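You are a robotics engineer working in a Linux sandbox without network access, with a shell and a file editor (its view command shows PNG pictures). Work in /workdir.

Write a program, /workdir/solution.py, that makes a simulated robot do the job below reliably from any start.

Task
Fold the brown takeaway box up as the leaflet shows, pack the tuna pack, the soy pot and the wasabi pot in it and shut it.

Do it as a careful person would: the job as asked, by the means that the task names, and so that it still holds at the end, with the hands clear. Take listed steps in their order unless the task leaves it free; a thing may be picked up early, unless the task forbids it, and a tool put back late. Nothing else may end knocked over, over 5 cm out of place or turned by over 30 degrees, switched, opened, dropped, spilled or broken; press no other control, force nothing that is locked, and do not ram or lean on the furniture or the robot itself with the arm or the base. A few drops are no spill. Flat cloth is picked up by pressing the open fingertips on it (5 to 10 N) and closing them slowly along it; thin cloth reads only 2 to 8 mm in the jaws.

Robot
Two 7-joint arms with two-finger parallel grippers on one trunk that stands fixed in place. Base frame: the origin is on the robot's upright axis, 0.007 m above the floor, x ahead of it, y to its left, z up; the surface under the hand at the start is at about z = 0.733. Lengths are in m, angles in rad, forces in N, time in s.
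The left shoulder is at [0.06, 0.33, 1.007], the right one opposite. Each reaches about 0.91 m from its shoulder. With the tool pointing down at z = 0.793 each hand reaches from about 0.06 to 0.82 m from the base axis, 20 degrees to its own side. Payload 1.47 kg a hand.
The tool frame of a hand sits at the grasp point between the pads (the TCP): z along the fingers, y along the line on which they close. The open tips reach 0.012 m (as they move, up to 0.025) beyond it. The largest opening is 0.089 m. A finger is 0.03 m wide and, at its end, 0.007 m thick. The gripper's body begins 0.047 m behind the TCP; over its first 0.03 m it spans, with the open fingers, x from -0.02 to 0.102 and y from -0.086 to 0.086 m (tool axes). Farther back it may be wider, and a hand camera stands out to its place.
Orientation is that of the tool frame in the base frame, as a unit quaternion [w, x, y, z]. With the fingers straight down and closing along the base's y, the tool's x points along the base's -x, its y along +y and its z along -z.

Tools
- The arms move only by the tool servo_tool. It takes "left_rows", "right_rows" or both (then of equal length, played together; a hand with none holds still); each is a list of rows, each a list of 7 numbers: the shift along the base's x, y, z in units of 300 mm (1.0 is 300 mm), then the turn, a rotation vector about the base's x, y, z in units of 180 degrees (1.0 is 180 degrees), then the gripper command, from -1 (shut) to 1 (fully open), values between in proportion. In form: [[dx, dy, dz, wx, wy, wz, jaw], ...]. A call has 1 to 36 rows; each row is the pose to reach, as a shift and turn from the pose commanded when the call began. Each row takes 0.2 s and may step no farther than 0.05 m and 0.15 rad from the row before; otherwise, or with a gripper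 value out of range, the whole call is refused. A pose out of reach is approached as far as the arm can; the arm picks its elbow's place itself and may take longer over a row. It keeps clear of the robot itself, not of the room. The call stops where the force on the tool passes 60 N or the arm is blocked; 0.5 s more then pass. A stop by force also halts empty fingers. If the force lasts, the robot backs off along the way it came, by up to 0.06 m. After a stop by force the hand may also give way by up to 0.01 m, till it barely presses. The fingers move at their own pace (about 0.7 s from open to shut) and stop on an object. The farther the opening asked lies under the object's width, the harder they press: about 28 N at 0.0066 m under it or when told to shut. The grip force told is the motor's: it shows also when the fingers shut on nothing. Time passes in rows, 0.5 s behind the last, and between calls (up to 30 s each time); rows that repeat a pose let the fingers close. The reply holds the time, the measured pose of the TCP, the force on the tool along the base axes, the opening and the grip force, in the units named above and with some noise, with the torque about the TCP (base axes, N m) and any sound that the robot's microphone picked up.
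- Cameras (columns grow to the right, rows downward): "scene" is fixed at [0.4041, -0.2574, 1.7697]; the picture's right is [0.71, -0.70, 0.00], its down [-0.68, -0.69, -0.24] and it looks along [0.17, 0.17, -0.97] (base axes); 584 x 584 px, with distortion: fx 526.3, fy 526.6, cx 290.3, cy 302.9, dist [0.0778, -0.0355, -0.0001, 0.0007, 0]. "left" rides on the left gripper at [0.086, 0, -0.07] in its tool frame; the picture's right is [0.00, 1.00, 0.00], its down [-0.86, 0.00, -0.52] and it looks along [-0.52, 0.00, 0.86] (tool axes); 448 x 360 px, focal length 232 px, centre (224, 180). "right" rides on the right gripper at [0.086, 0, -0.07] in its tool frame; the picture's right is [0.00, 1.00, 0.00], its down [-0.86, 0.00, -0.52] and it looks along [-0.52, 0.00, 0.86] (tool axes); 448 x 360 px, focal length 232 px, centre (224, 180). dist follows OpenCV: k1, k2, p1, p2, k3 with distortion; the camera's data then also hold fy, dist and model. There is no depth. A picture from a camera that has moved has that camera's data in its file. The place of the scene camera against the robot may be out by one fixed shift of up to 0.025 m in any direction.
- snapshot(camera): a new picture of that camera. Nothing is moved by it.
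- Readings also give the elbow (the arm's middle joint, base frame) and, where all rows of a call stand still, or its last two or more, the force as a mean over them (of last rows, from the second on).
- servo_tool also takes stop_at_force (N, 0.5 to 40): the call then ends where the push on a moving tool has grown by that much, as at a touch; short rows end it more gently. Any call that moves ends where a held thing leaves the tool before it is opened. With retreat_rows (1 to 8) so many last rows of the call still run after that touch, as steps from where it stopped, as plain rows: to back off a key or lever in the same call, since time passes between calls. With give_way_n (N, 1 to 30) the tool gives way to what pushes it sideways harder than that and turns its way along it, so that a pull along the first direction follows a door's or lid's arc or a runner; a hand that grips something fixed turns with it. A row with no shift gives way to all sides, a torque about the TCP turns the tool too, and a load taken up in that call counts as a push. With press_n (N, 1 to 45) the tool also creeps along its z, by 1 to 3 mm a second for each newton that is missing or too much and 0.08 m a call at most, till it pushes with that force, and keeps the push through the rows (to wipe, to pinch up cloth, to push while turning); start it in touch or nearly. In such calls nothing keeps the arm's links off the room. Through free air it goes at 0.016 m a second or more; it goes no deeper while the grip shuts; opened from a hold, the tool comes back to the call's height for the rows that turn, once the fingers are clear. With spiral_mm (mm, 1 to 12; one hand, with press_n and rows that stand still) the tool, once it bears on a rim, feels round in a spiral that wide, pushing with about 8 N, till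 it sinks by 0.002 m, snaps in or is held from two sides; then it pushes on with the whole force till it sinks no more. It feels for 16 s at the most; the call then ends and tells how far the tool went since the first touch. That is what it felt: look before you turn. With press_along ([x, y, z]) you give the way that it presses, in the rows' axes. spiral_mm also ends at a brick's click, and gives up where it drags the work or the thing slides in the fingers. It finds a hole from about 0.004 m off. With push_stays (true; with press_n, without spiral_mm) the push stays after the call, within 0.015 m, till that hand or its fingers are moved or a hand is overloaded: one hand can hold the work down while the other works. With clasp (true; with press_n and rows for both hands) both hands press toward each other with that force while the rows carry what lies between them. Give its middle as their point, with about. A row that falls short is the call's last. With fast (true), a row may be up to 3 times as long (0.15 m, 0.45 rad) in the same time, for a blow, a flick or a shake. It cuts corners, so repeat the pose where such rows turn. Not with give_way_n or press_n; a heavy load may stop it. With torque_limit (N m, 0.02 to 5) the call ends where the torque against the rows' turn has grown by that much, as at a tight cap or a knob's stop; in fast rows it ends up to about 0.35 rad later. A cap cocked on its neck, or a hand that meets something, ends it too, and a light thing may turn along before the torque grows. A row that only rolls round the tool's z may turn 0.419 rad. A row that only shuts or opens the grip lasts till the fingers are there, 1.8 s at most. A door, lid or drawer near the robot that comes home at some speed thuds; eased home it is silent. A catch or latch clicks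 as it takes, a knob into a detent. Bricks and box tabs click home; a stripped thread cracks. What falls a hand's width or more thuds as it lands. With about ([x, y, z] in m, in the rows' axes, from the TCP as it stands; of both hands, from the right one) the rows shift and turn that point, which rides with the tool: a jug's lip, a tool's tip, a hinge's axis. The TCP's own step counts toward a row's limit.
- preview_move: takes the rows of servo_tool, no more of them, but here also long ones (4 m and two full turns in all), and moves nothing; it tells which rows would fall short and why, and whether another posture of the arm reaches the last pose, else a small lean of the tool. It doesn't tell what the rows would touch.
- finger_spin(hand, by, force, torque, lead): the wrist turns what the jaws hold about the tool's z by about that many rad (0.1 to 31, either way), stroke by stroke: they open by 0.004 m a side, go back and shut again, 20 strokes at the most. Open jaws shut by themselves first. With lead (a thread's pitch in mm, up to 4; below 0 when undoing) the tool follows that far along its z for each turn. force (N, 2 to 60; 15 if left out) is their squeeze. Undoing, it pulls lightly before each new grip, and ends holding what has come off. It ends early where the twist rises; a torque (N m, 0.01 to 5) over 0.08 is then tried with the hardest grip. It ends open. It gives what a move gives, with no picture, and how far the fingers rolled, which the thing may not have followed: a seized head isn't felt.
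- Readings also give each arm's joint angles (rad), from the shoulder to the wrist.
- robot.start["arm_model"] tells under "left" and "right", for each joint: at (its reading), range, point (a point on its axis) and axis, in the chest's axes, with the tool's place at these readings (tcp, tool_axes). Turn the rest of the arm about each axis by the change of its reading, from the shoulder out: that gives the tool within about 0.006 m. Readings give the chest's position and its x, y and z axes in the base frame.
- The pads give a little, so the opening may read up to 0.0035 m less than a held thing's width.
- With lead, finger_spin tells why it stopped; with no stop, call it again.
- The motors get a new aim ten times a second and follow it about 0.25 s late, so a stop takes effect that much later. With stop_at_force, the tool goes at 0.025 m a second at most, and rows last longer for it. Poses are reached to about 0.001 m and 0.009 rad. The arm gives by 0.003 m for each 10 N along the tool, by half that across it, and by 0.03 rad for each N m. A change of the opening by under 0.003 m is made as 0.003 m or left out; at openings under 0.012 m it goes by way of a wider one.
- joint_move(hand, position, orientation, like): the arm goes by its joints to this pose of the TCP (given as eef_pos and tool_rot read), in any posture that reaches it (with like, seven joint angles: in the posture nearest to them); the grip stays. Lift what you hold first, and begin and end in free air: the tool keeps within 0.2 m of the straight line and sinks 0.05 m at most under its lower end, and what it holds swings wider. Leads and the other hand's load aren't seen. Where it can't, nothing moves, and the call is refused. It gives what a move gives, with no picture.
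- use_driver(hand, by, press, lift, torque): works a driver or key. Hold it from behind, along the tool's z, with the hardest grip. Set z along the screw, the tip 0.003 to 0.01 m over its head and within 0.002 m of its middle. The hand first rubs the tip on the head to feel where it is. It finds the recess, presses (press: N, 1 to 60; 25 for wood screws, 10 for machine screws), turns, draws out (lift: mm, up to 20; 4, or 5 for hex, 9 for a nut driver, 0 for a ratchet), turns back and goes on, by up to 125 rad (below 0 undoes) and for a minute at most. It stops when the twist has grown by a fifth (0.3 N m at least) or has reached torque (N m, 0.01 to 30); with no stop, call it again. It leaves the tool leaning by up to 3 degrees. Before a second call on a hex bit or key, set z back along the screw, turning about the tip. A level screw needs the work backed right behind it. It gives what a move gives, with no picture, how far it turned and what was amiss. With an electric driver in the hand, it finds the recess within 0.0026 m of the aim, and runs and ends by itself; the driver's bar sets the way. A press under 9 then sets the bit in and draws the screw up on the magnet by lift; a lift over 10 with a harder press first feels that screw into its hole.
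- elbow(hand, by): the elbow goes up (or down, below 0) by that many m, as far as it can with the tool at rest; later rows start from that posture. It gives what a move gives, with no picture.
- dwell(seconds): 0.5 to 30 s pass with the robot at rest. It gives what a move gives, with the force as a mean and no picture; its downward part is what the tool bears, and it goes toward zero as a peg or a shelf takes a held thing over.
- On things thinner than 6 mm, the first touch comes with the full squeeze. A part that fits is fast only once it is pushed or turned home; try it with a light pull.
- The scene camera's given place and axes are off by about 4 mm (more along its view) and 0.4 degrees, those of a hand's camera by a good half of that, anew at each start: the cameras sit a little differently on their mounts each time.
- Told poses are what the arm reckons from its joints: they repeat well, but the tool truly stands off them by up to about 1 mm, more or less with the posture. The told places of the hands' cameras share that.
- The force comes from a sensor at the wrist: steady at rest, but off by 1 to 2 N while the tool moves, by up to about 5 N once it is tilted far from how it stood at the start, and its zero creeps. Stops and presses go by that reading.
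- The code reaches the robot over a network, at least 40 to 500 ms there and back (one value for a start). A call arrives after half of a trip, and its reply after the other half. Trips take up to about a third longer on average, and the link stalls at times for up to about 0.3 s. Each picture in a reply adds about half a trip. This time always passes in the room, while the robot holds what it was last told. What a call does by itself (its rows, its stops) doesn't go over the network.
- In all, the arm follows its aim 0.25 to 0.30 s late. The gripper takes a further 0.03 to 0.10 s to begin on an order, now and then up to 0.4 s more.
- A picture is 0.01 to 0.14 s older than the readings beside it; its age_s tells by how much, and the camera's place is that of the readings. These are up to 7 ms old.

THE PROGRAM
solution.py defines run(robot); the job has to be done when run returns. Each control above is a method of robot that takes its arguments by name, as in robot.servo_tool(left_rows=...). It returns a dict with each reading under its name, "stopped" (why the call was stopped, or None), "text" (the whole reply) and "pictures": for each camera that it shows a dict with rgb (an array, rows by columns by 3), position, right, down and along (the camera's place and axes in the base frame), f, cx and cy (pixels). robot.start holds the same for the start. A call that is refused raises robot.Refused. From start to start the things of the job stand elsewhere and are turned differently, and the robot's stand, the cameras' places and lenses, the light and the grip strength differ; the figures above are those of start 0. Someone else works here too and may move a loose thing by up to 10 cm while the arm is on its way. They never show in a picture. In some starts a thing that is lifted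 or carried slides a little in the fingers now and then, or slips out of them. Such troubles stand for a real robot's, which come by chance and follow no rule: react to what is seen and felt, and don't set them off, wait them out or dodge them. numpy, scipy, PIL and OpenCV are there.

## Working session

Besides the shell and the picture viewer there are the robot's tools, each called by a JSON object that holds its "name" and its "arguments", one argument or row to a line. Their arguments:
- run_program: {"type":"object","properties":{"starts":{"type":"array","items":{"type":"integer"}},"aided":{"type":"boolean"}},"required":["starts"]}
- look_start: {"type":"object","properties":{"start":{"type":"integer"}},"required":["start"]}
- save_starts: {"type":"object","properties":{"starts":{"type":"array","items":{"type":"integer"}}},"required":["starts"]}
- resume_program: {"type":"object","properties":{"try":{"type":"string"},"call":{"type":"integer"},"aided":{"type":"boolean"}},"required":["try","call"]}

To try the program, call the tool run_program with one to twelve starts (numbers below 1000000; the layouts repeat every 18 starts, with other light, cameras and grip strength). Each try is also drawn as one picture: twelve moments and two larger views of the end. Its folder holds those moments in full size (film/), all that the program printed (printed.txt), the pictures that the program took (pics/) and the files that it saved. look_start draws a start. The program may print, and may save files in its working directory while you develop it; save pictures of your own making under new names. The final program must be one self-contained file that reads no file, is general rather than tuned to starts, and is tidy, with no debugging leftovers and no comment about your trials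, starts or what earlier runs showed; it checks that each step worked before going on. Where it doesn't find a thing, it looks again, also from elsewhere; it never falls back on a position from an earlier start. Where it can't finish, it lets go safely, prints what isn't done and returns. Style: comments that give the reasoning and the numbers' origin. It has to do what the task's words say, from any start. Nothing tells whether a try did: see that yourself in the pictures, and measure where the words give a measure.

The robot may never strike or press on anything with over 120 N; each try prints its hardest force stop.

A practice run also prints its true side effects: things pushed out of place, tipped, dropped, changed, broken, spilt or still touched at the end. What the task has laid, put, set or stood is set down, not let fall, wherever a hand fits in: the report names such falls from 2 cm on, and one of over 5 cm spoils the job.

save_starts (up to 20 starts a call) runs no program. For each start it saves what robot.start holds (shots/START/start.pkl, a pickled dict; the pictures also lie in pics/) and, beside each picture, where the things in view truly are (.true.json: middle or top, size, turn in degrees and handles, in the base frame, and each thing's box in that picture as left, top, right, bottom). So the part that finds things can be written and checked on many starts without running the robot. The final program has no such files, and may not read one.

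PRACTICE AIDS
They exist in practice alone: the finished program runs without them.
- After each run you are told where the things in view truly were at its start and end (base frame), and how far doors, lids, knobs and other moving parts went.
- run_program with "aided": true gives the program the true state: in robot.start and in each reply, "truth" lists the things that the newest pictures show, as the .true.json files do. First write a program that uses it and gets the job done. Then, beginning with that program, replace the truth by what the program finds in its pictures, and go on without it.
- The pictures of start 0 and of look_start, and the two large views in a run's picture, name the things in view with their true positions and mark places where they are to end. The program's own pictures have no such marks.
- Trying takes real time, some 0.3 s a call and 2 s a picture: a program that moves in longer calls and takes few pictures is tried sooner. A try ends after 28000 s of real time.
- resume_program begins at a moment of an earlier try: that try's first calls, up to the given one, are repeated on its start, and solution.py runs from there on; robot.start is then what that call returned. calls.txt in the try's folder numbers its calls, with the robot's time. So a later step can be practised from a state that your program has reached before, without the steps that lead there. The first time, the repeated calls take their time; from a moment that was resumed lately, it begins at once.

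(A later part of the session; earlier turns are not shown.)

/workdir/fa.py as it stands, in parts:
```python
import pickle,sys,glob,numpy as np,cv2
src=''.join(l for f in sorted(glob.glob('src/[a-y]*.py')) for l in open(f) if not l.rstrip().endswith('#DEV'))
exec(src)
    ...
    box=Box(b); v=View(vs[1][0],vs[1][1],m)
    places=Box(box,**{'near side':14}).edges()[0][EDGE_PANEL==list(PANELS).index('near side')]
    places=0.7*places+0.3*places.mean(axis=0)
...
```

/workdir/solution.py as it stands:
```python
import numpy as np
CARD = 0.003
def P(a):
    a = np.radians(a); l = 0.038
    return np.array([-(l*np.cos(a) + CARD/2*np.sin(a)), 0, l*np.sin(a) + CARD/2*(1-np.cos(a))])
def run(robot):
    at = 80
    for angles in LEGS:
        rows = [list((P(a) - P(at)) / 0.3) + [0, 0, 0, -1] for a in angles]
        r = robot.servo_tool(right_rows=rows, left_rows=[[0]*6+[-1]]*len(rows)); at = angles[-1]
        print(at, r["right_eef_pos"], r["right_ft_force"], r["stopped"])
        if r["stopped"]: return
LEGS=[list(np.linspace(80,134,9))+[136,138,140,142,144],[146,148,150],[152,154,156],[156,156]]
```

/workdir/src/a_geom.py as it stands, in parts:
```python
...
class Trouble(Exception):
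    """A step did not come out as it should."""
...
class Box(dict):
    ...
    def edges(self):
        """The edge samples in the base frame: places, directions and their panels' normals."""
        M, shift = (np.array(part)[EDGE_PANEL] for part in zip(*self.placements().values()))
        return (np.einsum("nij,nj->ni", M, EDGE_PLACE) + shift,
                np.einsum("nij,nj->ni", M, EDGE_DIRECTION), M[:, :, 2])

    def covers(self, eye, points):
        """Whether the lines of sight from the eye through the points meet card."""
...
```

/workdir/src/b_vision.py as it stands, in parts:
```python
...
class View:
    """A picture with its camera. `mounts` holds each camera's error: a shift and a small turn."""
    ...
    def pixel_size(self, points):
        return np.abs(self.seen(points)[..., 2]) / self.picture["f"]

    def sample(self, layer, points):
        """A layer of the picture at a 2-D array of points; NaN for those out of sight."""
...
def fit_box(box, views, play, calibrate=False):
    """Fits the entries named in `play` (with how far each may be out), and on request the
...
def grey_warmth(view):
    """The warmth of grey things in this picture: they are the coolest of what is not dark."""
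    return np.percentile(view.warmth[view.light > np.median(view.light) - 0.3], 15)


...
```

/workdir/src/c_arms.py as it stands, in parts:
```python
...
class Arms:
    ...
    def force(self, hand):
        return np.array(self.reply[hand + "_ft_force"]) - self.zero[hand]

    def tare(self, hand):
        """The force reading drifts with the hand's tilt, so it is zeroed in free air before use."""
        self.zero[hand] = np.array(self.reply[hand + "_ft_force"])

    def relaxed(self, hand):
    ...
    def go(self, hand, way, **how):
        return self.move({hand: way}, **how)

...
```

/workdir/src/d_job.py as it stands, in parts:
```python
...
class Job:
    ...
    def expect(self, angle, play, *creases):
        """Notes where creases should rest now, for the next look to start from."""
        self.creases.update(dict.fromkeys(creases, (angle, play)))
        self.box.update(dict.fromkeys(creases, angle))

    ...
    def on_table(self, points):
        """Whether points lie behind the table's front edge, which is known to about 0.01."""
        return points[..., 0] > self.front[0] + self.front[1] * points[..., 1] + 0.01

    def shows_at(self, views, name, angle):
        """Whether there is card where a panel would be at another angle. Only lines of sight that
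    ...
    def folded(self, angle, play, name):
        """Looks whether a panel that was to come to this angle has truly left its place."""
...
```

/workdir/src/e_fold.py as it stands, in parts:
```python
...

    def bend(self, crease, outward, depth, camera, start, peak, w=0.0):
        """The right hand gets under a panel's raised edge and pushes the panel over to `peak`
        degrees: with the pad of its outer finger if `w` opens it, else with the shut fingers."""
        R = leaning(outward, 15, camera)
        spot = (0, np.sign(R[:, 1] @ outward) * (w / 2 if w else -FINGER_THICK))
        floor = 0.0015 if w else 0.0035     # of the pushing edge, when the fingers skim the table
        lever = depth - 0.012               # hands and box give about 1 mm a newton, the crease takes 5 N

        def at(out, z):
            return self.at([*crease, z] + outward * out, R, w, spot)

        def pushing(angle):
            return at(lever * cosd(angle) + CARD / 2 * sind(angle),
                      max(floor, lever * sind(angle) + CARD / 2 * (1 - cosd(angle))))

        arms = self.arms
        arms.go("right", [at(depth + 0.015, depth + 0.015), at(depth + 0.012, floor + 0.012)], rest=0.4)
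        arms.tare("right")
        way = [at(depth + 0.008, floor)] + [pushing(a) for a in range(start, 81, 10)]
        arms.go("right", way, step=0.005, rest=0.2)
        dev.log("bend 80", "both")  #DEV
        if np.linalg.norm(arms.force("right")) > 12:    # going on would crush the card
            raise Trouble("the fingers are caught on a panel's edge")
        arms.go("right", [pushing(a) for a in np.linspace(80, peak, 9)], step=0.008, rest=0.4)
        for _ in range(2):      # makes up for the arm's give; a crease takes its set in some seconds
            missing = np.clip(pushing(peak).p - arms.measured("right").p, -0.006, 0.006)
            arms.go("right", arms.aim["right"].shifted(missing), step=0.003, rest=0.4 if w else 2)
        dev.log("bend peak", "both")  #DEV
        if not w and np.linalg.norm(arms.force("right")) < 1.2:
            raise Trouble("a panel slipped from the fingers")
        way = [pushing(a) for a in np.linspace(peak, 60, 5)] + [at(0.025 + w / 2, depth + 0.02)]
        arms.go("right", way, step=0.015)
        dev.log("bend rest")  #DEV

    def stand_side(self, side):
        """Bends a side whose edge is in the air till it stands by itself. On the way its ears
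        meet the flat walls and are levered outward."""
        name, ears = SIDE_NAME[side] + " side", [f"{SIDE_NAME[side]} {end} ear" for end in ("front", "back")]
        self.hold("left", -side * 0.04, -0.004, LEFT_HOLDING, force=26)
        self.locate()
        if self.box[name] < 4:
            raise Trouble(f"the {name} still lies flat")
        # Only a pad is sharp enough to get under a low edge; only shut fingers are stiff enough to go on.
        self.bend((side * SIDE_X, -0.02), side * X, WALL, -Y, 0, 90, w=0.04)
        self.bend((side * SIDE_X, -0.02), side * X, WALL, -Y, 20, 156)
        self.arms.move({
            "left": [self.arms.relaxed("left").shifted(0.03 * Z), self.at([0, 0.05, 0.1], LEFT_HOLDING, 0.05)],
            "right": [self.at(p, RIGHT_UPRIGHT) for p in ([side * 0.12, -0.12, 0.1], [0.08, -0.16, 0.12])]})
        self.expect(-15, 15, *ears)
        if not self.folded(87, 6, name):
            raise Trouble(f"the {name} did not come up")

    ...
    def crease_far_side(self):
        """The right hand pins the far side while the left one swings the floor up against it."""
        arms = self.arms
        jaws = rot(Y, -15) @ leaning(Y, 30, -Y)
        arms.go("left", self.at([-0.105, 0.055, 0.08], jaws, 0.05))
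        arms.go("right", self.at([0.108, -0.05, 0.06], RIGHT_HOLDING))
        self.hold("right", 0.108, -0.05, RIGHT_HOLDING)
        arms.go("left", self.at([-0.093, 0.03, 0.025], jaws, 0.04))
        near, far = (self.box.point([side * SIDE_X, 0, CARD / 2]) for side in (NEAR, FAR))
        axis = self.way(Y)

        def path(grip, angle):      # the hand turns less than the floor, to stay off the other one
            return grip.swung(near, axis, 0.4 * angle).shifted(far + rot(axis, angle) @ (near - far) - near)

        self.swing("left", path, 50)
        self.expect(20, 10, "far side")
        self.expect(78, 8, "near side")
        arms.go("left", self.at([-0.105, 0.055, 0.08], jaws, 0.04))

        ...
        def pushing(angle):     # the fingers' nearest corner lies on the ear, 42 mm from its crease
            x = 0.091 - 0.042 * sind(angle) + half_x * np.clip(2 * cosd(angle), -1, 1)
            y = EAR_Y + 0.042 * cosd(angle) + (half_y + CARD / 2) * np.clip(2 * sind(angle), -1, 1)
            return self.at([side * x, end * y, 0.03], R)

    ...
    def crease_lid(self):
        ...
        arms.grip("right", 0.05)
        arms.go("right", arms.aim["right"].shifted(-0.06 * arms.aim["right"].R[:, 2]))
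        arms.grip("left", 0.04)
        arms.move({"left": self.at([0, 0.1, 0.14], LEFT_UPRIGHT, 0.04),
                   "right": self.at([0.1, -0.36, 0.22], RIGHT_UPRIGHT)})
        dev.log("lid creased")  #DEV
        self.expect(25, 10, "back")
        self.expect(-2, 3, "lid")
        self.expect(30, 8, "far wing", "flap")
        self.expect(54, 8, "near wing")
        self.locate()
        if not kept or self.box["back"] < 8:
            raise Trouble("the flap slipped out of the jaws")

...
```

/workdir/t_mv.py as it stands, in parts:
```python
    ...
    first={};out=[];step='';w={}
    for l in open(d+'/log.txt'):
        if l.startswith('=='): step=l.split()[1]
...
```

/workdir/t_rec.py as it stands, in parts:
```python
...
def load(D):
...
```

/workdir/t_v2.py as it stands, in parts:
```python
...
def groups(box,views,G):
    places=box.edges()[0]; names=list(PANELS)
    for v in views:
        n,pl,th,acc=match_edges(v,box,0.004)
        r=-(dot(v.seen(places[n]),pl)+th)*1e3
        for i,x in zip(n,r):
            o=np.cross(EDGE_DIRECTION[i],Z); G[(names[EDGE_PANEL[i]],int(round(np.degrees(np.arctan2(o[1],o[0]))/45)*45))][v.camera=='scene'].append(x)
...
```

View /workdir/v/fa.png

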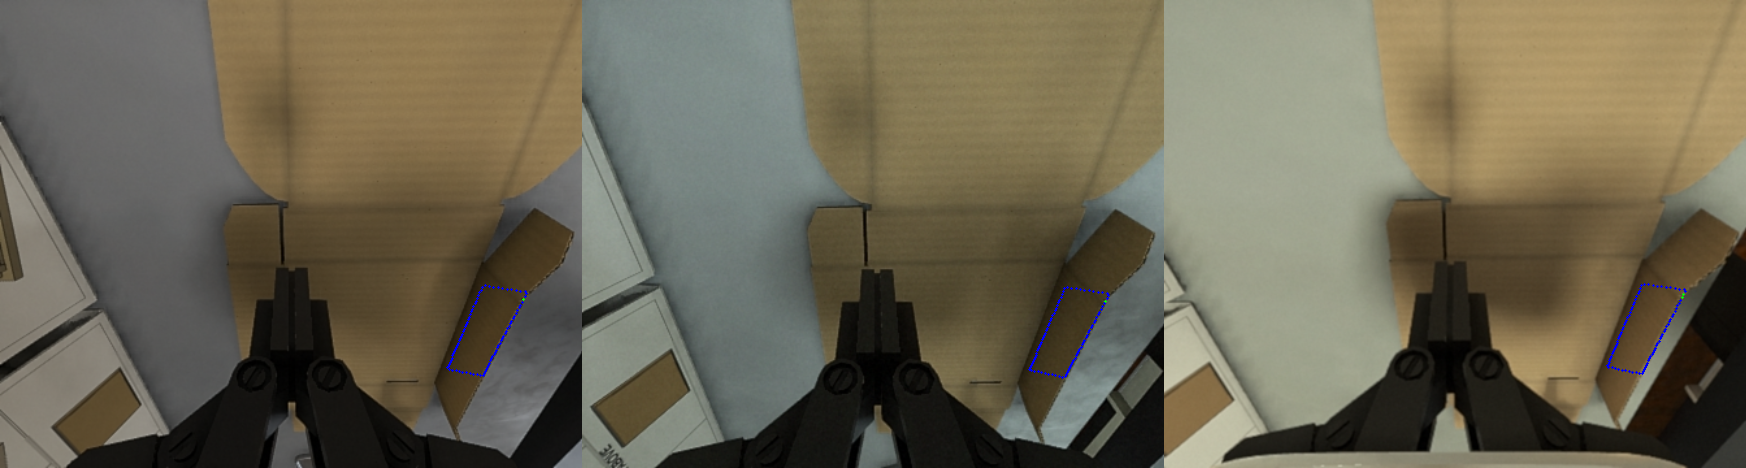

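```bash
cd /workdir && grep -n "def covers" -B1 -A 24 src/a_geom.py; grep -n "covers(" src/*.py; grep -n "def shows_at" -A 26 src/d_job.py; ls runs/*/look*.pkl | wc -l
```

```text
206-
207:    def covers(self, eye, points):
208-        """Whether the lines of sight from the eye through the points meet card."""
209-        met = np.zeros(len(points), bool)
210-        for name, (M, shift) in self.placements().items():
211-            back = np.linalg.inv(M)
212-            origin, rays = back @ (eye - shift), (points - eye) @ back.T
213-            reach = (CARD / 2 - origin[2]) / (rays[:, 2] + 1e-12)
214-            outline = PANELS[name].outline
215-            inward = np.cross(Z, np.roll(outline, -1, axis=0) - outline)
216-            depth = (origin + reach[:, None] * rays) @ inward.T - dot(outline, inward)
217-            met |= (reach > 0) & (depth >= 0).all(axis=1)
218-        return met
219-
src/a_geom.py:207:    def covers(self, eye, points):
src/b_vision.py:53:    ahead, behind = (box.covers(eye, places + way * margin * out) for way in (1, -1))
src/b_vision.py:55:    keep = (ahead != behind) & ~box.covers(eye, places + 0.0003 * out)
src/d_job.py:99:            bare = self.on_table(ends) & ~self.box.covers(eye, places)
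91:    def shows_at(self, views, name, angle):
92-        """Whether there is card where a panel would be at another angle. Only lines of sight that
93-        should end on the bare table count, for the room's floor may be as warm in colour as card."""
94-        places = Box(self.box, **{name: angle}).edges()[0][EDGE_PANEL == list(PANELS).index(name)]
95-        places = 0.7 * places + 0.3 * places.mean(axis=0)
96-        for view in views:      # each for itself, since an arm may hide the place from the others
97-            eye = view.eye()
98-            ends = eye + (places - eye) * (self.box["z"] - eye[2]) / np.minimum(places[:, 2:] - eye[2], -1e-6)
99-            bare = self.on_table(ends) & ~self.box.covers(eye, places)
100-            excess = view.sample(view.warmth, places[None])[0] - grey_warmth(view)
101-            dev.say("    shows", name, view.camera, np.nansum(np.sign(excess[bare] - 0.25)))  #DEV
102-            if np.nansum(np.sign(excess[bare] - 0.25)) > 12:
103-                return True
104-        return False
105-
106-    def folded(self, angle, play, name):
107-        """Looks whether a panel that was to come to this angle has truly left its place."""
108-        before = self.box[name]
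109-        self.expect(angle, play, name)
110-        if self.shows_at(self.locate(), name, before):
111-            self.expect(before, 15, name)
112-            return False
113-        return True
114-
115-    def survey(self):
116-        """Finds the blank, the goods and the table's edge, and from them the place to work at."""
117-        for shift in ([0, 0, 0], [-0.1, 0.08, 0], [0.06, -0.1, 0]):
1101
```

```bash
cd /workdir && cat > fa2.py <<'E'
import pickle,sys,glob,re,numpy as np,cv2,collections
src=''.join(l for f in sorted(glob.glob('src/[a-y]*.py')) for l in open(f) if not l.rstrip().endswith('#DEV'))
exec(src)
seen=collections.Counter()
for d in sorted(glob.glob('runs/0[7-9]*'))[::-1]:
    try: lines=open(d+'/log.txt').read().splitlines()
    except: continue
    n=None;stage=None
    for l in lines:
        m=re.match(r'== (\w+)',l)
        if m: stage=m.group(1)
        m=re.match(r'(\d+)  LOC',l)
        if m: n=int(m.group(1))
        m=re.match(r'    shows ([a-z ]+?) (left|right|scene|-?\d)',l)
        if m and n:
            name=m.group(1); k=(stage,name)
            if seen[k]<2 and name!='front':
                seen[k]+=1
                b,cr,mo,vs,T,g=pickle.load(open(f'{d}/look{n:03d}.pkl','rb'))
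                box=Box(b); views=[View(c,p,mo) for c,p in vs]
                box.update({k:a for k,(a,_) in cr.items()})
                fit_box(box,views,{"x":.02,"y":.02,"yaw":5,**{k:p for k,(_,p) in cr.items()}})
                ang={'near side':14,'far side':20,'lid':75,'far wing':30}.get(name,84 if 'refold' in stage else -25)
                places=Box(box,**{name:ang}).edges()[0][EDGE_PANEL==list(PANELS).index(name)]
                places=0.7*places+0.3*places.mean(axis=0); out=[]
                for v in views:
                    ex=v.sample(v.warmth,places[None])[0]-grey_warmth(v); eye=v.eye()
                    b0=~box.covers(eye,places); b1=~np.any([box.covers(eye,places+0.003*w) for w in (X,-X,Y,-Y)],axis=0)
                    out.append(f"{v.camera}: {np.nansum(np.sign(ex[b0]-.25)):.0f} -> {np.nansum(np.sign(ex[b1]-.25)):.0f}")
                print(d[5:],stage,name,*out)
            n=None
E
python3 fa2.py
```

```text
092_start4042 fold_near_side near side left: -45 -> -45 right: 34 -> 0 scene: -90 -> -90
092_start4042 fold_near_side near side left: -47 -> -47 right: -32 -> -34 scene: -90 -> -90
087_start4019 fold_back_ears far back ear left: 0 -> 0 right: -39 -> -39 scene: -27 -> -28
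087_start4019 fold_back_ears near back ear left: 0 -> 0 right: -33 -> -33 scene: -37 -> -28
087_start4019 fold_front_ears far front ear left: -21 -> -21 right: 0 -> 0 scene: -39 -> -39
087_start4019 fold_front_ears near front ear left: -19 -> -19 right: 0 -> 0 scene: -32 -> -28
087_start4019 refold_back_ears far back ear left: 0 -> 0 right: 0 -> 0 scene: 0 -> 0
087_start4019 refold_back_ears near back ear left: 0 -> 0 right: 0 -> 0 scene: 0 -> 0
086_start4019 fold_far_side far side left: -43 -> -45 right: -21 -> -24 scene: -51 -> -51
086_start4019 fold_back_ears far back ear left: 0 -> 0 right: -39 -> -39 scene: -27 -> -28
086_start4019 fold_back_ears near back ear left: 0 -> 0 right: -33 -> -33 scene: -38 -> -28
086_start4019 fold_front_ears far front ear left: -21 -> -21 right: 0 -> 0 scene: -39 -> -39
086_start4019 fold_front_ears near front ear left: -19 -> -19 right: 0 -> 0 scene: -31 -> -28
083_start4006 fold_far_side far side left: -41 -> -43 right: -12 -> -16 scene: -47 -> -47
083_start4006 refold_back_ears far back ear left: 0 -> 0 right: 0 -> 0 scene: 3 -> 0
083_start4006 refold_back_ears near back ear left: 0 -> 0 right: 0 -> 0 scene: 0 -> 0
083_start4006 fold_wing_and_flap far wing left: -18 -> -16 right: -33 -> -35 scene: -37 -> -37
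083_start4006 tuck_flap lid left: -17 -> -15 right: -32 -> -32 scene: 0 -> 0
083_start4005 fold_wing_and_flap far wing left: -14 -> -14 right: -35 -> -34 scene: -34 -> -37
083_start4005 tuck_flap lid left: -22 -> -25 right: -38 -> -40 scene: 0 -> 0
```

```bash
cd /workdir && sed -n 23,25p src/b_vision.py; python3 - <<'E'
import glob,re,numpy as np
F=[]
for f in glob.glob('runs/0[6-9]*/log.txt'):
    for l in open(f):
        m=re.search(r'bend peak.* R e\S+ F\((\S+),(\S+),(\S+)\) w([34]\d)',l)
        if m: F.append((round(np.linalg.norm([float(x) for x in m.groups()[:3]]),1),f[5:-8]))
F.sort(); print(len(F),F[:8],F[-3:])
E
grep -n "tare(" src/*.py
```

```text
    def pixel_size(self, points):
        return np.abs(self.seen(points)[..., 2]) / self.picture["f"]

93 [(np.float64(0.3), '092_start4042'), (np.float64(2.7), '063_start9'), (np.float64(3.1), '062_start7'), (np.float64(3.2), '064_start10'), (np.float64(3.2), '065_start111'), (np.float64(3.2), '065_start115'), (np.float64(3.2), '083_start4002'), (np.float64(3.3), '062_start0')] [(np.float64(5.7), '063_start12'), (np.float64(5.7), '065_start2002'), (np.float64(6.2), '063_start13')]
src/c_arms.py:57:    def tare(self, hand):
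src/c_arms.py:135:        self.tare(hand)
src/e_fold.py:65:        arms.tare("right")
src/e_fold.py:160:        arms.tare(hand)
src/e_fold.py:165:        arms.tare(hand)
src/f_pack.py:150:        arms.tare("right")
src/f_pack.py:186:        arms.tare("left"); arms.tare("right")  #DEV
src/f_pack.py:197:        arms.tare("right")  #DEV
```

```bash
cd /workdir && cat ed.py; PYTHONPATH=. python3 - <<'E'
def sub(f,a,b):
    p='src/'+f; s=open(p).read(); assert s.count(a)==1,(f,a,s.count(a)); open(p,'w').write(s.replace(a,b))
sub('c_arms.py','''        """The force reading drifts with the hand's tilt, so it is zeroed in free air before use."""
        self.zero[hand] = np.array(self.reply[hand + "_ft_force"])
''','''        """The force reading drifts by up to 5 N with the hand's tilt, so it is zeroed in free air."""
        reading = np.array(self.reply[hand + "_ft_force"])
        if np.linalg.norm(reading) > 15:
            raise Trouble(f"the {hand} hand bears on something where it should be free")
        self.zero[hand] = reading
''')
sub('d_job.py','''            bare = self.on_table(ends) & ~self.box.covers(eye, places)
''','''            blur = CARD / 2 + 2 * view.pixel_size(places)[:, None]      # so far card shows beyond its model
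            covered = [self.box.covers(eye, places + blur * way) for way in (X, -X, Y, -Y)]
            bare = self.on_table(ends) & ~np.any(covered, axis=0)
''')
sub('d_job.py','''    def folded(self, angle, play, name):
        """Looks whether a panel that was to come to this angle has truly left its place."""
        before = self.box[name]
''','''    def folded(self, angle, play, name, before=None):
        """Looks whether a panel that was to come to this angle has truly left its place."""
        before = before or self.box[name]
''')
sub('e_fold.py','''    def bend(self, crease, outward, depth, camera, start, peak, w=0.0):
        """The right hand gets under a panel's raised edge and pushes the panel over to `peak`
        degrees: with the pad of its outer finger if `w` opens it, else with the shut fingers."""
''','''    def bend(self, crease, outward, depth, camera, start, peak, w=0.0, slow=0):
        """The right hand gets under a panel's raised edge and pushes the panel over to `peak`
        degrees, creeping over the last `slow` ones: with the pad of its outer finger if `w` opens
        it, else with the shut fingers."""
''')
sub('e_fold.py','''        arms.go("right", [pushing(a) for a in np.linspace(80, peak, 9)], step=0.008, rest=0.4)
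''','''        angles = [*np.linspace(80, peak - slow, 9), *range(peak - slow + 2, peak + 1, 2)]
        arms.go("right", [pushing(a) for a in angles], step=0.008, rest=0.4)
''')
sub('e_fold.py','''        if not w and np.linalg.norm(arms.force("right")) < 1.2:''','''        if np.linalg.norm(arms.force("right")) < 1.2:''')
sub('e_fold.py','''        """Bends a side whose edge is in the air till it stands by itself. On the way its ears
        meet the flat walls and are levered outward."""''','''        """Bends a side whose edge is in the air till it stands by itself. From about 135 degrees
        on its ears meet the flat walls and are levered outward; they jam if that goes fast."""''')
sub('e_fold.py','''        self.bend((side * SIDE_X, -0.02), side * X, WALL, -Y, 0, 90, w=0.04)
        self.bend((side * SIDE_X, -0.02), side * X, WALL, -Y, 20, 156)
''','''        if self.box[name] < 35:     # on a higher edge the other finger would come down
            self.bend((side * SIDE_X, -0.02), side * X, WALL, -Y, 0, 90, w=0.04)
            self.expect(55, 25, name)
        self.bend((side * SIDE_X, -0.02), side * X, WALL, -Y, 20, 156, slow=22)
''')
sub('e_fold.py','''        if not self.folded(87, 6, name):''','''        if not self.folded(87, 6, name, before=17):''')
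E
./mk fold_back_ears; python3 - <<'E'
s=open('/workdir/solution.py').read()
a='''        self.bend((side * SIDE_X, -0.02), side * X, WALL, -Y, 20, 156, slow=22)
'''
assert a in s
s=s.replace(a,'''        if name not in dev.misfit:
            dev.misfit[name] = 1
            self.bend((side * SIDE_X, -0.02), side * X, WALL, -Y, 20, 136)
            raise Trouble("rehearsed interruption")
'''+a)
open('/workdir/solution.py','w').write(s)
E
```

```text
def sub(f,*pairs):
    f='/workdir/src/'+f; s=open(f).read()
    for a,b in zip(pairs[::2],pairs[1::2]):
        assert s.count(a)==1,(s.count(a),a)
        s=s.replace(a,b)
    open(f,'w').write(s)
```

{"name": "run_program", "arguments": {
  "starts": [4041,4042],
  "aided": true
}}

```text
start 4041: the program ran to its end; ended at 313 s after 174 calls; force stops 0; side effects: none; picture: runs/096_start4041/film.png
truly, at the start (base frame, m): brown takeaway box middle [0.513, -0.206, 0.75], turned 149.0 degrees; tuna pack middle [0.718, 0.115, 0.763], turned 69.0 degrees; brown takeaway box inside top [0.512, -0.208, 0.751], turned 149.0 degrees; soy pot middle [0.654, 0.14, 0.764], turned 69.0 degrees; wasabi pot middle [0.589, 0.166, 0.764], turned 69.0 degrees; brown takeaway box right back ear middle [0.356, -0.248, 0.75], turned to 0.1 degrees (shut 90.0, open 0.0); brown takeaway box right side middle [0.417, -0.148, 0.75], turned to 0.0 degrees (shut 90.0, open 0.0); brown takeaway box back wall middle [0.452, -0.307, 0.75], turned to 0.0 degrees (shut 90.0, open 0.0); grinder nut middle [0.571, 0.386, 0.914], turned -91.0 degrees; worn burr middle [0.494, 0.512, 0.762], turned -91.0 degrees; grinder head middle [0.571, 0.386, 0.884], turned -91.0 degrees; spares dish middle [0.494, 0.512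, 0.754], turned -91.0 degrees; brown takeaway box right lid wing middle [0.305, -0.353, 0.75], turned to 0.0 degrees (shut 90.0, open 0.0); brown takeaway box right front ear middle [0.477, -0.048, 0.75], turned to -0.0 degrees (shut 90.0, open 0.0); brown takeaway box lid middle [0.394, -0.403, 0.75], turned to -0.0 degrees (shut 90.0, open 0.0); brown takeaway box front wall middle [0.573, -0.106, 0.75], turned to 0.1 degrees (shut 90.0, open 0.0)
truly, at the end (base frame, m): brown takeaway box middle [0.491, -0.212, 0.75], turned 180.0 degrees; tuna pack middle [0.718, 0.115, 0.763], turned 69.0 degrees; brown takeaway box inside top [0.491, -0.213, 0.751], turned 180.0 degrees; soy pot middle [0.654, 0.14, 0.764], turned 69.0 degrees; wasabi pot middle [0.589, 0.166, 0.764], turned 69.0 degrees; brown takeaway box front wall middle [0.491, -0.094, 0.75], turned to 0.4 degrees (shut 90.0, open 0.0); brown takeaway box left back ear middle [0.588, -0.326, 0.775], turned to -21.7 degrees (shut 90.0, open 0.0); brown takeaway box left side middle [0.578, -0.212, 0.775], turned to 88.0 degrees (shut 90.0, open 0.0); brown takeaway box wall top middle [0.491, -0.065, 0.75], turned to 0.0 degrees (shut 90.0, open 0.0); brown takeaway box left front ear middle [0.589, -0.096, 0.775], turned to -21.7 degrees (shut 90.0, open 0.0); brown takeaway box right side middle [0.4, -0.212, 0.775], turned to 80.5 degrees (shut 90.0, open 0.0); brown takeaway box right front ear middle [0.387, -0.097, 0.773], turned to -26.8 degrees (shut 90.0, open 0.0); brown takeaway box inner wall middle [0.491, -0.037, 0.75], turned to 0.0 degrees (shut 90.0, open 0.0); brown takeaway box left lid wing middle [0.592, -0.444, 0.75], turned to 1.4 degrees (shut 90.0, open 0.0); brown takeaway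 box back wall middle [0.491, -0.329, 0.75], turned to 0.2 degrees (shut 90.0, open 0.0); brown takeaway box lid middle [0.491, -0.441, 0.75], turned to -0.2 degrees (shut 90.0, open 0.0)
truly, parts that move: brown takeaway box right back ear turns from 90 (shut) to 0 (open) degrees: 0.1 at the start, -56.2 to 0.6 on the way, -29.3 at the end; brown takeaway box right side turns from 90 (shut) to 0 (open) degrees: 0 at the start, 0 to 154.1 on the way, 80.5 at the end; brown takeaway box back wall turns from 90 (shut) to 0 (open) degrees: 0 at the start, 0 to 15.2 on the way, 0.2 at the end; brown takeaway box right lid wing turns from 90 (shut) to 0 (open) degrees: 0 at the start, 0 to 1.4 on the way, 1.3 at the end; brown takeaway box right front ear turns from 90 (shut) to 0 (open) degrees: -0 at the start, -56.3 to 1.3 on the way, -26.8 at the end; brown takeaway box lid turns from 90 (shut) to 0 (open) degrees: -0 at the start, -0.7 to -0 on the way, -0.2 at the end; brown takeaway box front wall turns from 90 (shut) to 0 (open) degrees: 0.1 at the start, 0 to 3.2 on the way, 0.4 at the end; brown takeaway box left back ear turns from 90 (shut) to 0 (open) degrees: 0.1 at the start, -46.6 to 1.3 on the way, -21.7 at the end
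Trouble: rehearsed interruption
Trouble: rehearsed interruption
The box is folded, packed and shut.

start 4042: the program ran to its end; ended at 317 s after 170 calls; force stops 0; side effects: none; picture: runs/096_start4042/film.png
truly, at the start (base frame, m): brown takeaway box middle [0.492, -0.196, 0.746], turned -180.0 degrees; tuna pack middle [0.492, 0.07, 0.759], turned 14.0 degrees; brown takeaway box inside top [0.492, -0.198, 0.747], turned -180.0 degrees; soy pot middle [0.476, 0.136, 0.759], turned 14.0 degrees; wasabi pot middle [0.459, 0.204, 0.759], turned 14.0 degrees; grinder nut middle [0.461, 0.352, 0.902], turned -87.0 degrees; grinder head middle [0.461, 0.352, 0.873], turned -87.0 degrees; grinder barrel middle [0.461, 0.352, 0.812], turned -87.0 degrees; order tray middle [0.476, 0.136, 0.748], turned 14.0 degrees; grinder foot middle [0.461, 0.352, 0.824], turned -87.0 degrees; brown takeaway box right side middle [0.38, -0.196, 0.746], turned to 0.0 degrees (shut 90.0, open 0.0); brown takeaway box right back ear middle [0.381, -0.313, 0.746], turned to 0.1 degrees (shut 90.0, open 0.0); brown takeaway box right front ear middle [0.38, -0.079, 0.746], turned to -0.0 degrees (shut 90.0, open 0.0); brown takeaway box back wall middle [0.493, -0.314, 0.746], turned to 0.0 degrees (shut 90.0, open 0.0); brown takeaway box inner wall middle [0.492, -0.022, 0.746], turned to 0.0 degrees (shut 90.0, open 0.0); brown takeaway box front wall middle [0.492, -0.079, 0.746], turned to 0.1 degrees (shut 90.0, open 0.0)
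truly, at the end (base frame, m): brown takeaway box middle [0.5, -0.235, 0.746], turned 180.0 degrees; brown takeaway box inside top [0.5, -0.237, 0.747], turned 180.0 degrees; brown takeaway box front wall middle [0.5, -0.118, 0.746], turned to 0.3 degrees (shut 90.0, open 0.0); brown takeaway box left back ear middle [0.601, -0.348, 0.771], turned to -30.6 degrees (shut 90.0, open 0.0); brown takeaway box left side middle [0.586, -0.235, 0.771], turned to 89.7 degrees (shut 90.0, open 0.0); brown takeaway box wall top middle [0.5, -0.089, 0.746], turned to -0.0 degrees (shut 90.0, open 0.0); brown takeaway box left front ear middle [0.602, -0.122, 0.771], turned to -30.6 degrees (shut 90.0, open 0.0); brown takeaway box right side middle [0.409, -0.235, 0.771], turned to 80.4 degrees (shut 90.0, open 0.0); brown takeaway box right front ear middle [0.396, -0.12, 0.769], turned to -28.2 degrees (shut 90.0, open 0.0); brown takeaway box inner wall middle [0.5, -0.06, 0.746], turned to 0.0 degrees (shut 90.0, open 0.0); brown takeaway box left lid wing middle [0.601, -0.468, 0.747], turned to 1.4 degrees (shut 90.0, open 0.0); brown takeaway box back wall middle [0.5, -0.352, 0.746], turned to 0.9 degrees (shut 90.0, open 0.0); brown takeaway box lid middle [0.499, -0.464, 0.746], turned to -1.1 degrees (shut 90.0, open 0.0); brown takeaway box right back ear middle [0.396, -0.348, 0.769], turned to -26.9 degrees (shut 90.0, open 0.0); brown takeaway box lid flap middle [0.499, -0.572, 0.746], turned to 0.0 degrees (shut 90.0, open 0.0); brown takeaway box right lid wing middle [0.397, -0.467, 0.747], turned to 1.3 degrees (shut 90.0, open 0.0)
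truly, parts that move: brown takeaway box right side turns from 90 (shut) to 0 (open) degrees: 0 at the start, 0 to 154.7 on the way, 80.4 at the end; brown takeaway box right back ear turns from 90 (shut) to 0 (open) degrees: 0.1 at the start, -58 to 0.3 on the way, -26.9 at the end; brown takeaway box right front ear turns from 90 (shut) to 0 (open) degrees: -0 at the start, -58 to 0.1 on the way, -28.2 at the end; brown takeaway box back wall turns from 90 (shut) to 0 (open) degrees: 0 at the start, 0 to 16.2 on the way, 0.9 at the end; brown takeaway box inner wall turns from 90 (shut) to 0 (open) degrees: 0 at the start, 0 to 0 on the way, 0 at the end; brown takeaway box front wall turns from 90 (shut) to 0 (open) degrees: 0.1 at the start, -0 to 3.2 on the way, 0.3 at the end; brown takeaway box wall top turns from 90 (shut) to 0 (open) degrees: 0 at the start, 0 to 0 on the way, -0 at the end; brown takeaway box left back ear turns from 90 (shut) to 0 (open) degrees: 0.1 at the start, -63.3 to 0.5 on the way, -30.6 at the end
Trouble: rehearsed interruption
Trouble: rehearsed interruption
The box is folded, packed and shut.
```

```bash
cd /workdir && ./L fold_near_side "LOC\|bend peak\|bend rest\|TROUBLE\|==\|shows\|!" 200 | sed 's/ L e([^)]*) F([^)]*)//'
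```

```text
runs/096_start4041
== fold_near_side call 38 t 58
67  LOC (0.494,-0.211,0.0) box(-1.1,-1.0,0.1,-0.0) q0.64 ns:14/15
72 bend peak R e(-3,0,-2) F(-3.5,0.8,-3.9) w40.3 box(-0.1,0.0,0.1,-0.0) ns=88
73 bend rest box(-0.1,0.0,0.1,-0.0) ns=48
78 bend peak R e(-0,-0,1) F(-3.2,-0.6,1.6) box(-0.1,0.0,0.1,-0.0) fro=-0 ns=133
79 bend rest box(-0.1,0.0,0.1,-0.0) ns=77
79 TROUBLE rehearsed interruption R e(-0,0,0) F(0.0,0.1,-0.1) box(-0.1,0.0,0.1,-0.0) 
90  LOC (0.494,-0.211,0.3) box(0.1,-0.4,0.1,-0.3) q0.80 ns:78/77
99  LOC (0.495,-0.211,0.1) box(-1.1,-0.2,0.1,-0.1) q0.47 ns:62/77
104 bend peak R e(1,1,2) F(-2.2,0.2,7.2) box(-1.1,-0.2,0.1,-0.1) nbe=-56 nfe=-56 ns=154
105 bend rest box(-1.1,-0.2,0.1,-0.1) nbe=-29 nfe=-29 ns=91
109  LOC (0.494,-0.210,0.4) box(-0.7,0.1,0.1,-0.4) q0.75 ns:92/91 nbe:-29/-29
    shows near side left -45.0
    shows near side right -35.0
    shows near side scene -90.0
== fold_far_side call 109 t 189
132  LOC (0.493,-0.213,0.0) box(-0.2,-0.9,0.1,-0.0) q0.58 ns:81/80 fs:22/21
137 bend peak R e(0,1,0) F(2.6,-0.3,-3.5) w40.6 box(-1.2,-0.9,0.1,-0.0) fs=87
138 bend rest box(-1.2,-0.9,0.1,-0.0) fs=48
143 bend peak R e(1,1,3) F(1.2,-0.1,3.9) box(-1.2,-0.9,0.1,-0.0) fs=132
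144 bend rest box(-1.2,-0.9,0.1,-0.0) fs=76
144 TROUBLE rehearsed interruption R e(-1,0,0) F(0.2,-0.4,-0.4) box(-1.2,-0.9,0.1,-0.0) 
155  LOC (0.492,-0.213,0.0) box(-0.4,-1.0,0.1,-0.0) q0.78 ns:82/80 nfe:-28/-27 nbe:-29/-29 fs:77/76
164  LOC (0.493,-0.213,-0.1) box(-1.0,-0.6,0.1,0.1) q0.66 ns:81/80 nbe:-29/-29 fs:77/76
169 bend peak R e(3,1,10) F(-1.1,-0.6,15.8) box(-1.0,0.4,0.1,0.1) fbe=-47 ffe=-47 fs=152
170 bend rest box(-1.0,0.4,0.1,0.1) fbe=-22 ffe=-22 fs=88
174  LOC (0.491,-0.211,0.1) box(0.2,-0.9,0.1,-0.1) q0.66 ns:82/80 nfe:-28/-27 nbe:-29/-29 fs:87/88 ffe:-23/-22 fbe:-21/-22
    shows far side left -43.0
    shows far side right -48.0
    shows far side scene -47.0
== fold_back_ears call 174 t 312
runs/096_start4042
== fold_near_side call 34 t 53
63  LOC (0.500,-0.232,-0.2) box(-0.7,-1.2,0.3,0.2) q0.66 ns:14/15
68 bend peak R e(-2,0,0) F(-3.8,-1.4,0.6) w40.4 box(1.2,-1.1,0.3,0.2) ns=86
69 bend rest box(1.2,-1.1,0.3,0.2) ns=47
74 bend peak R e(1,0,2) F(-2.7,-0.6,2.4) box(1.2,-1.1,0.3,0.2) fro=0 ns=132
75 bend rest box(1.2,-1.1,0.3,0.2) ns=77
75 TROUBLE rehearsed interruption R e(-0,-0,1) F(0.1,0.2,-0.4) box(1.2,-1.1,0.3,0.2) 
86  LOC (0.502,-0.232,0.1) box(-0.6,-1.3,0.3,-0.1) q0.86 ns:78/77
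95  LOC (0.503,-0.233,-0.1) box(-1.0,-1.0,0.3,0.1) q0.54 ns:67/77
100 bend peak R e(1,1,3) F(-2.0,0.3,7.1) box(0.0,-1.0,0.3,0.1) nbe=-56 nfe=-56 ns=154
101 bend rest box(0.0,-1.0,0.3,0.1) nbe=-29 nfe=-29 ns=91
105  LOC (0.501,-0.231,0.3) box(-0.4,-1.6,0.3,-0.3) q0.70 ns:91/90 nfe:-30/-29 nbe:-29/-29
    shows near side left -45.0
    shows near side right -2.0
    shows near side scene -90.0
== fold_far_side call 105 t 187
128  LOC (0.501,-0.234,-0.0) box(-0.3,-1.6,0.3,0.0) q0.58 ns:81/80 nfe:5/-28 nbe:-27/-27 fs:23/22
133 bend peak R e(0,-0,-1) F(3.7,0.1,-2.8) w40.4 box(-0.3,-1.6,0.3,0.0) fs=87
134 bend rest box(-0.3,-1.6,0.3,0.0) fs=48
139 bend peak R e(1,1,3) F(1.4,-0.2,3.9) box(-0.3,-1.6,0.3,0.0) fs=132
140 bend rest box(-0.3,-1.6,0.3,0.0) fs=77
140 TROUBLE rehearsed interruption R e(-0,-0,-0) F(0.1,0.1,-0.2) box(-0.3,-1.6,0.3,0.0) 
151  LOC (0.500,-0.234,-0.1) box(-0.4,-1.0,0.3,0.1) q0.85 ns:81/80 nfe:-29/-28 fs:77/77
160  LOC (0.501,-0.236,-0.1) box(0.6,-1.1,0.3,0.1) q0.68 ns:81/80 nbe:-27/-27 fs:77/76
165 bend peak R e(2,1,8) F(0.2,0.4,12.4) box(-0.4,-1.1,0.3,0.1) fbe=-63 ffe=-63 fs=157
166 bend rest box(-0.4,-1.1,0.3,0.1) fbe=-31 ffe=-31 fs=90
170  LOC (0.500,-0.233,-0.2) box(-0.1,-2.0,0.3,0.2) q0.62 ns:82/80 nbe:-27/-27 fs:90/90 fbe:-29/-31
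    shows far side left -45.0
    shows far side right -82.0
    shows far side scene -49.0
== fold_back_ears call 170 t 315
```

```bash
cd /workdir && ./mk final && grep -n "dev\b\|DEV" solution.py; awk 'length>115' solution.py; diff bak/s091/solution_final.py solution.py | grep -c '^[<>]'; mkdir -p bak/s097 && cp src/*.py bak/s097/ && cp solution.py bak/s097/solution_final.py; sed -n 1,135p solution.py
```

```text
37
"""Fold the takeaway box, pack the tuna pack, the soy pot and the wasabi pot, and shut it.

The card springs back: a crease keeps about 0.6 of the angle it was bent to. Panels that have
to stand by themselves are therefore bent far past the upright, one hand holding the work while
the other folds. The flap and one lid wing are left springy on purpose: bearing on the walls
from inside, they keep the lid shut.

Lengths are in m, angles in degrees. The box's own axes have their origin on the table under the
middle of its floor, with x to its far side, y to its front wall and z up.
"""
import re
from functools import partial
from itertools import combinations
from typing import NamedTuple

import cv2
import numpy as np
from scipy.optimize import least_squares
from scipy.spatial.transform import Rotation

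X, Y, Z = np.eye(3)
HANDS = ("left", "right")
CAMERAS = HANDS + ("scene",)


class Trouble(Exception):
    """A step did not come out as it should."""


# ---------------------------------------------------------------------------------- geometry

def sind(angle):
    return np.sin(np.radians(angle))


def cosd(angle):
    return np.cos(np.radians(angle))


def unit(v):
    return np.asarray(v, float) / np.linalg.norm(v, axis=-1, keepdims=True)


def dot(a, b):
    return np.sum(a * b, axis=-1)


def wrap(angle, period=360):
    return (angle + period / 2) % period - period / 2


def rot(axis, angle):
    return cv2.Rodrigues(unit(axis) * np.radians(angle))[0]


def raised(direction, angle):
    """A level direction turned upward."""
    return direction * cosd(angle) + Z * sind(angle)


def frame(fingers, camera):
    """Tool axes with the fingers pointing one way and the hand's camera to one side."""
    z = unit(fingers)
    x = unit(camera - z * (camera @ z))
    return np.column_stack([x, np.cross(z, x), z])


def leaning(toward, angle, camera):
    """Tool axes with the fingers down and the wrist leaning over toward a side."""
    return frame(-Z * cosd(angle) - unit(toward) * sind(angle), camera)


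def tip_length(opening):
    """How far the fingertips reach past the TCP: they swing on links 55 mm long."""
    return np.sqrt(0.055 ** 2 - (opening / 2 - 0.009) ** 2) - 0.0295


class Pose(NamedTuple):
    """Place of the TCP, tool axes and opening of one hand."""
    p: np.ndarray
    R: np.ndarray
    w: float

    def shifted(self, by):
        return self._replace(p=self.p + by)

    def opened(self, w):
        return self._replace(w=w)

    def swung(self, pivot, axis, angle):
        turn = rot(axis, angle)
        return Pose(pivot + turn @ (self.p - pivot), turn @ self.R, self.w)

    def tips(self):
        return self.p + self.R[:, 2] * tip_length(self.w)


def tips_at(point, R, w=0.0, spot=(0, 0)):
    """The pose that brings a spot of the fingertips (tool x, y from their middle) to a point."""
    return Pose(point - R @ [*spot, tip_length(w)], R, w)


# ----------------------------------------------------------------------------------- the box

# The cut of the blank, measured on pictures of it; its scale is fitted anew in each run.
CARD = 0.003
SIDE_X, END_Y, EAR_Y = 0.0865, 0.0915, 0.088      # creases round the floor, and of the ears
WALL, LID, WING_X, TUCK = 0.0512, 0.1728, 0.082, 0.042   # TUCK: depth of the wings and the flap
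RIM = WALL + CARD
NEAR, FAR = -1, 1
SIDE_NAME = {NEAR: "near", FAR: "far"}


class Panel(NamedTuple):
    parent: str
    outward: np.ndarray     # across its crease, in the flat blank
    crease: float           # how far out that crease lies
    outline: np.ndarray     # convex, counter-clockwise


def cut_blank():
    def panel(parent, outward, crease, corners):
        hull = cv2.convexHull(np.float32(corners))[:, 0]
        return Panel(parent, outward, crease, np.column_stack([hull, np.full(len(hull), CARD / 2)]))

    def strip(parent, way, y0, y1, half0, half1):
        corners = [(s * half, way * y) for s in (-1, 1) for half, y in ((half0, y0), (half1, y1))]
        return panel(parent, way * Y, y0, corners)

    top, end = END_Y + WALL, END_Y + WALL + LID
    panels = {"floor": strip("", 1, -END_Y, END_Y, SIDE_X, SIDE_X),
              "front": strip("floor", 1, END_Y, top, SIDE_X, SIDE_X),
              "top": strip("front", 1, top, 0.1494, 0.084, 0.084),
              "inner": strip("top", 1, 0.1494, 0.199, 0.084, 0.0815),
              "back": strip("floor", -1, END_Y, top, SIDE_X, SIDE_X),
```

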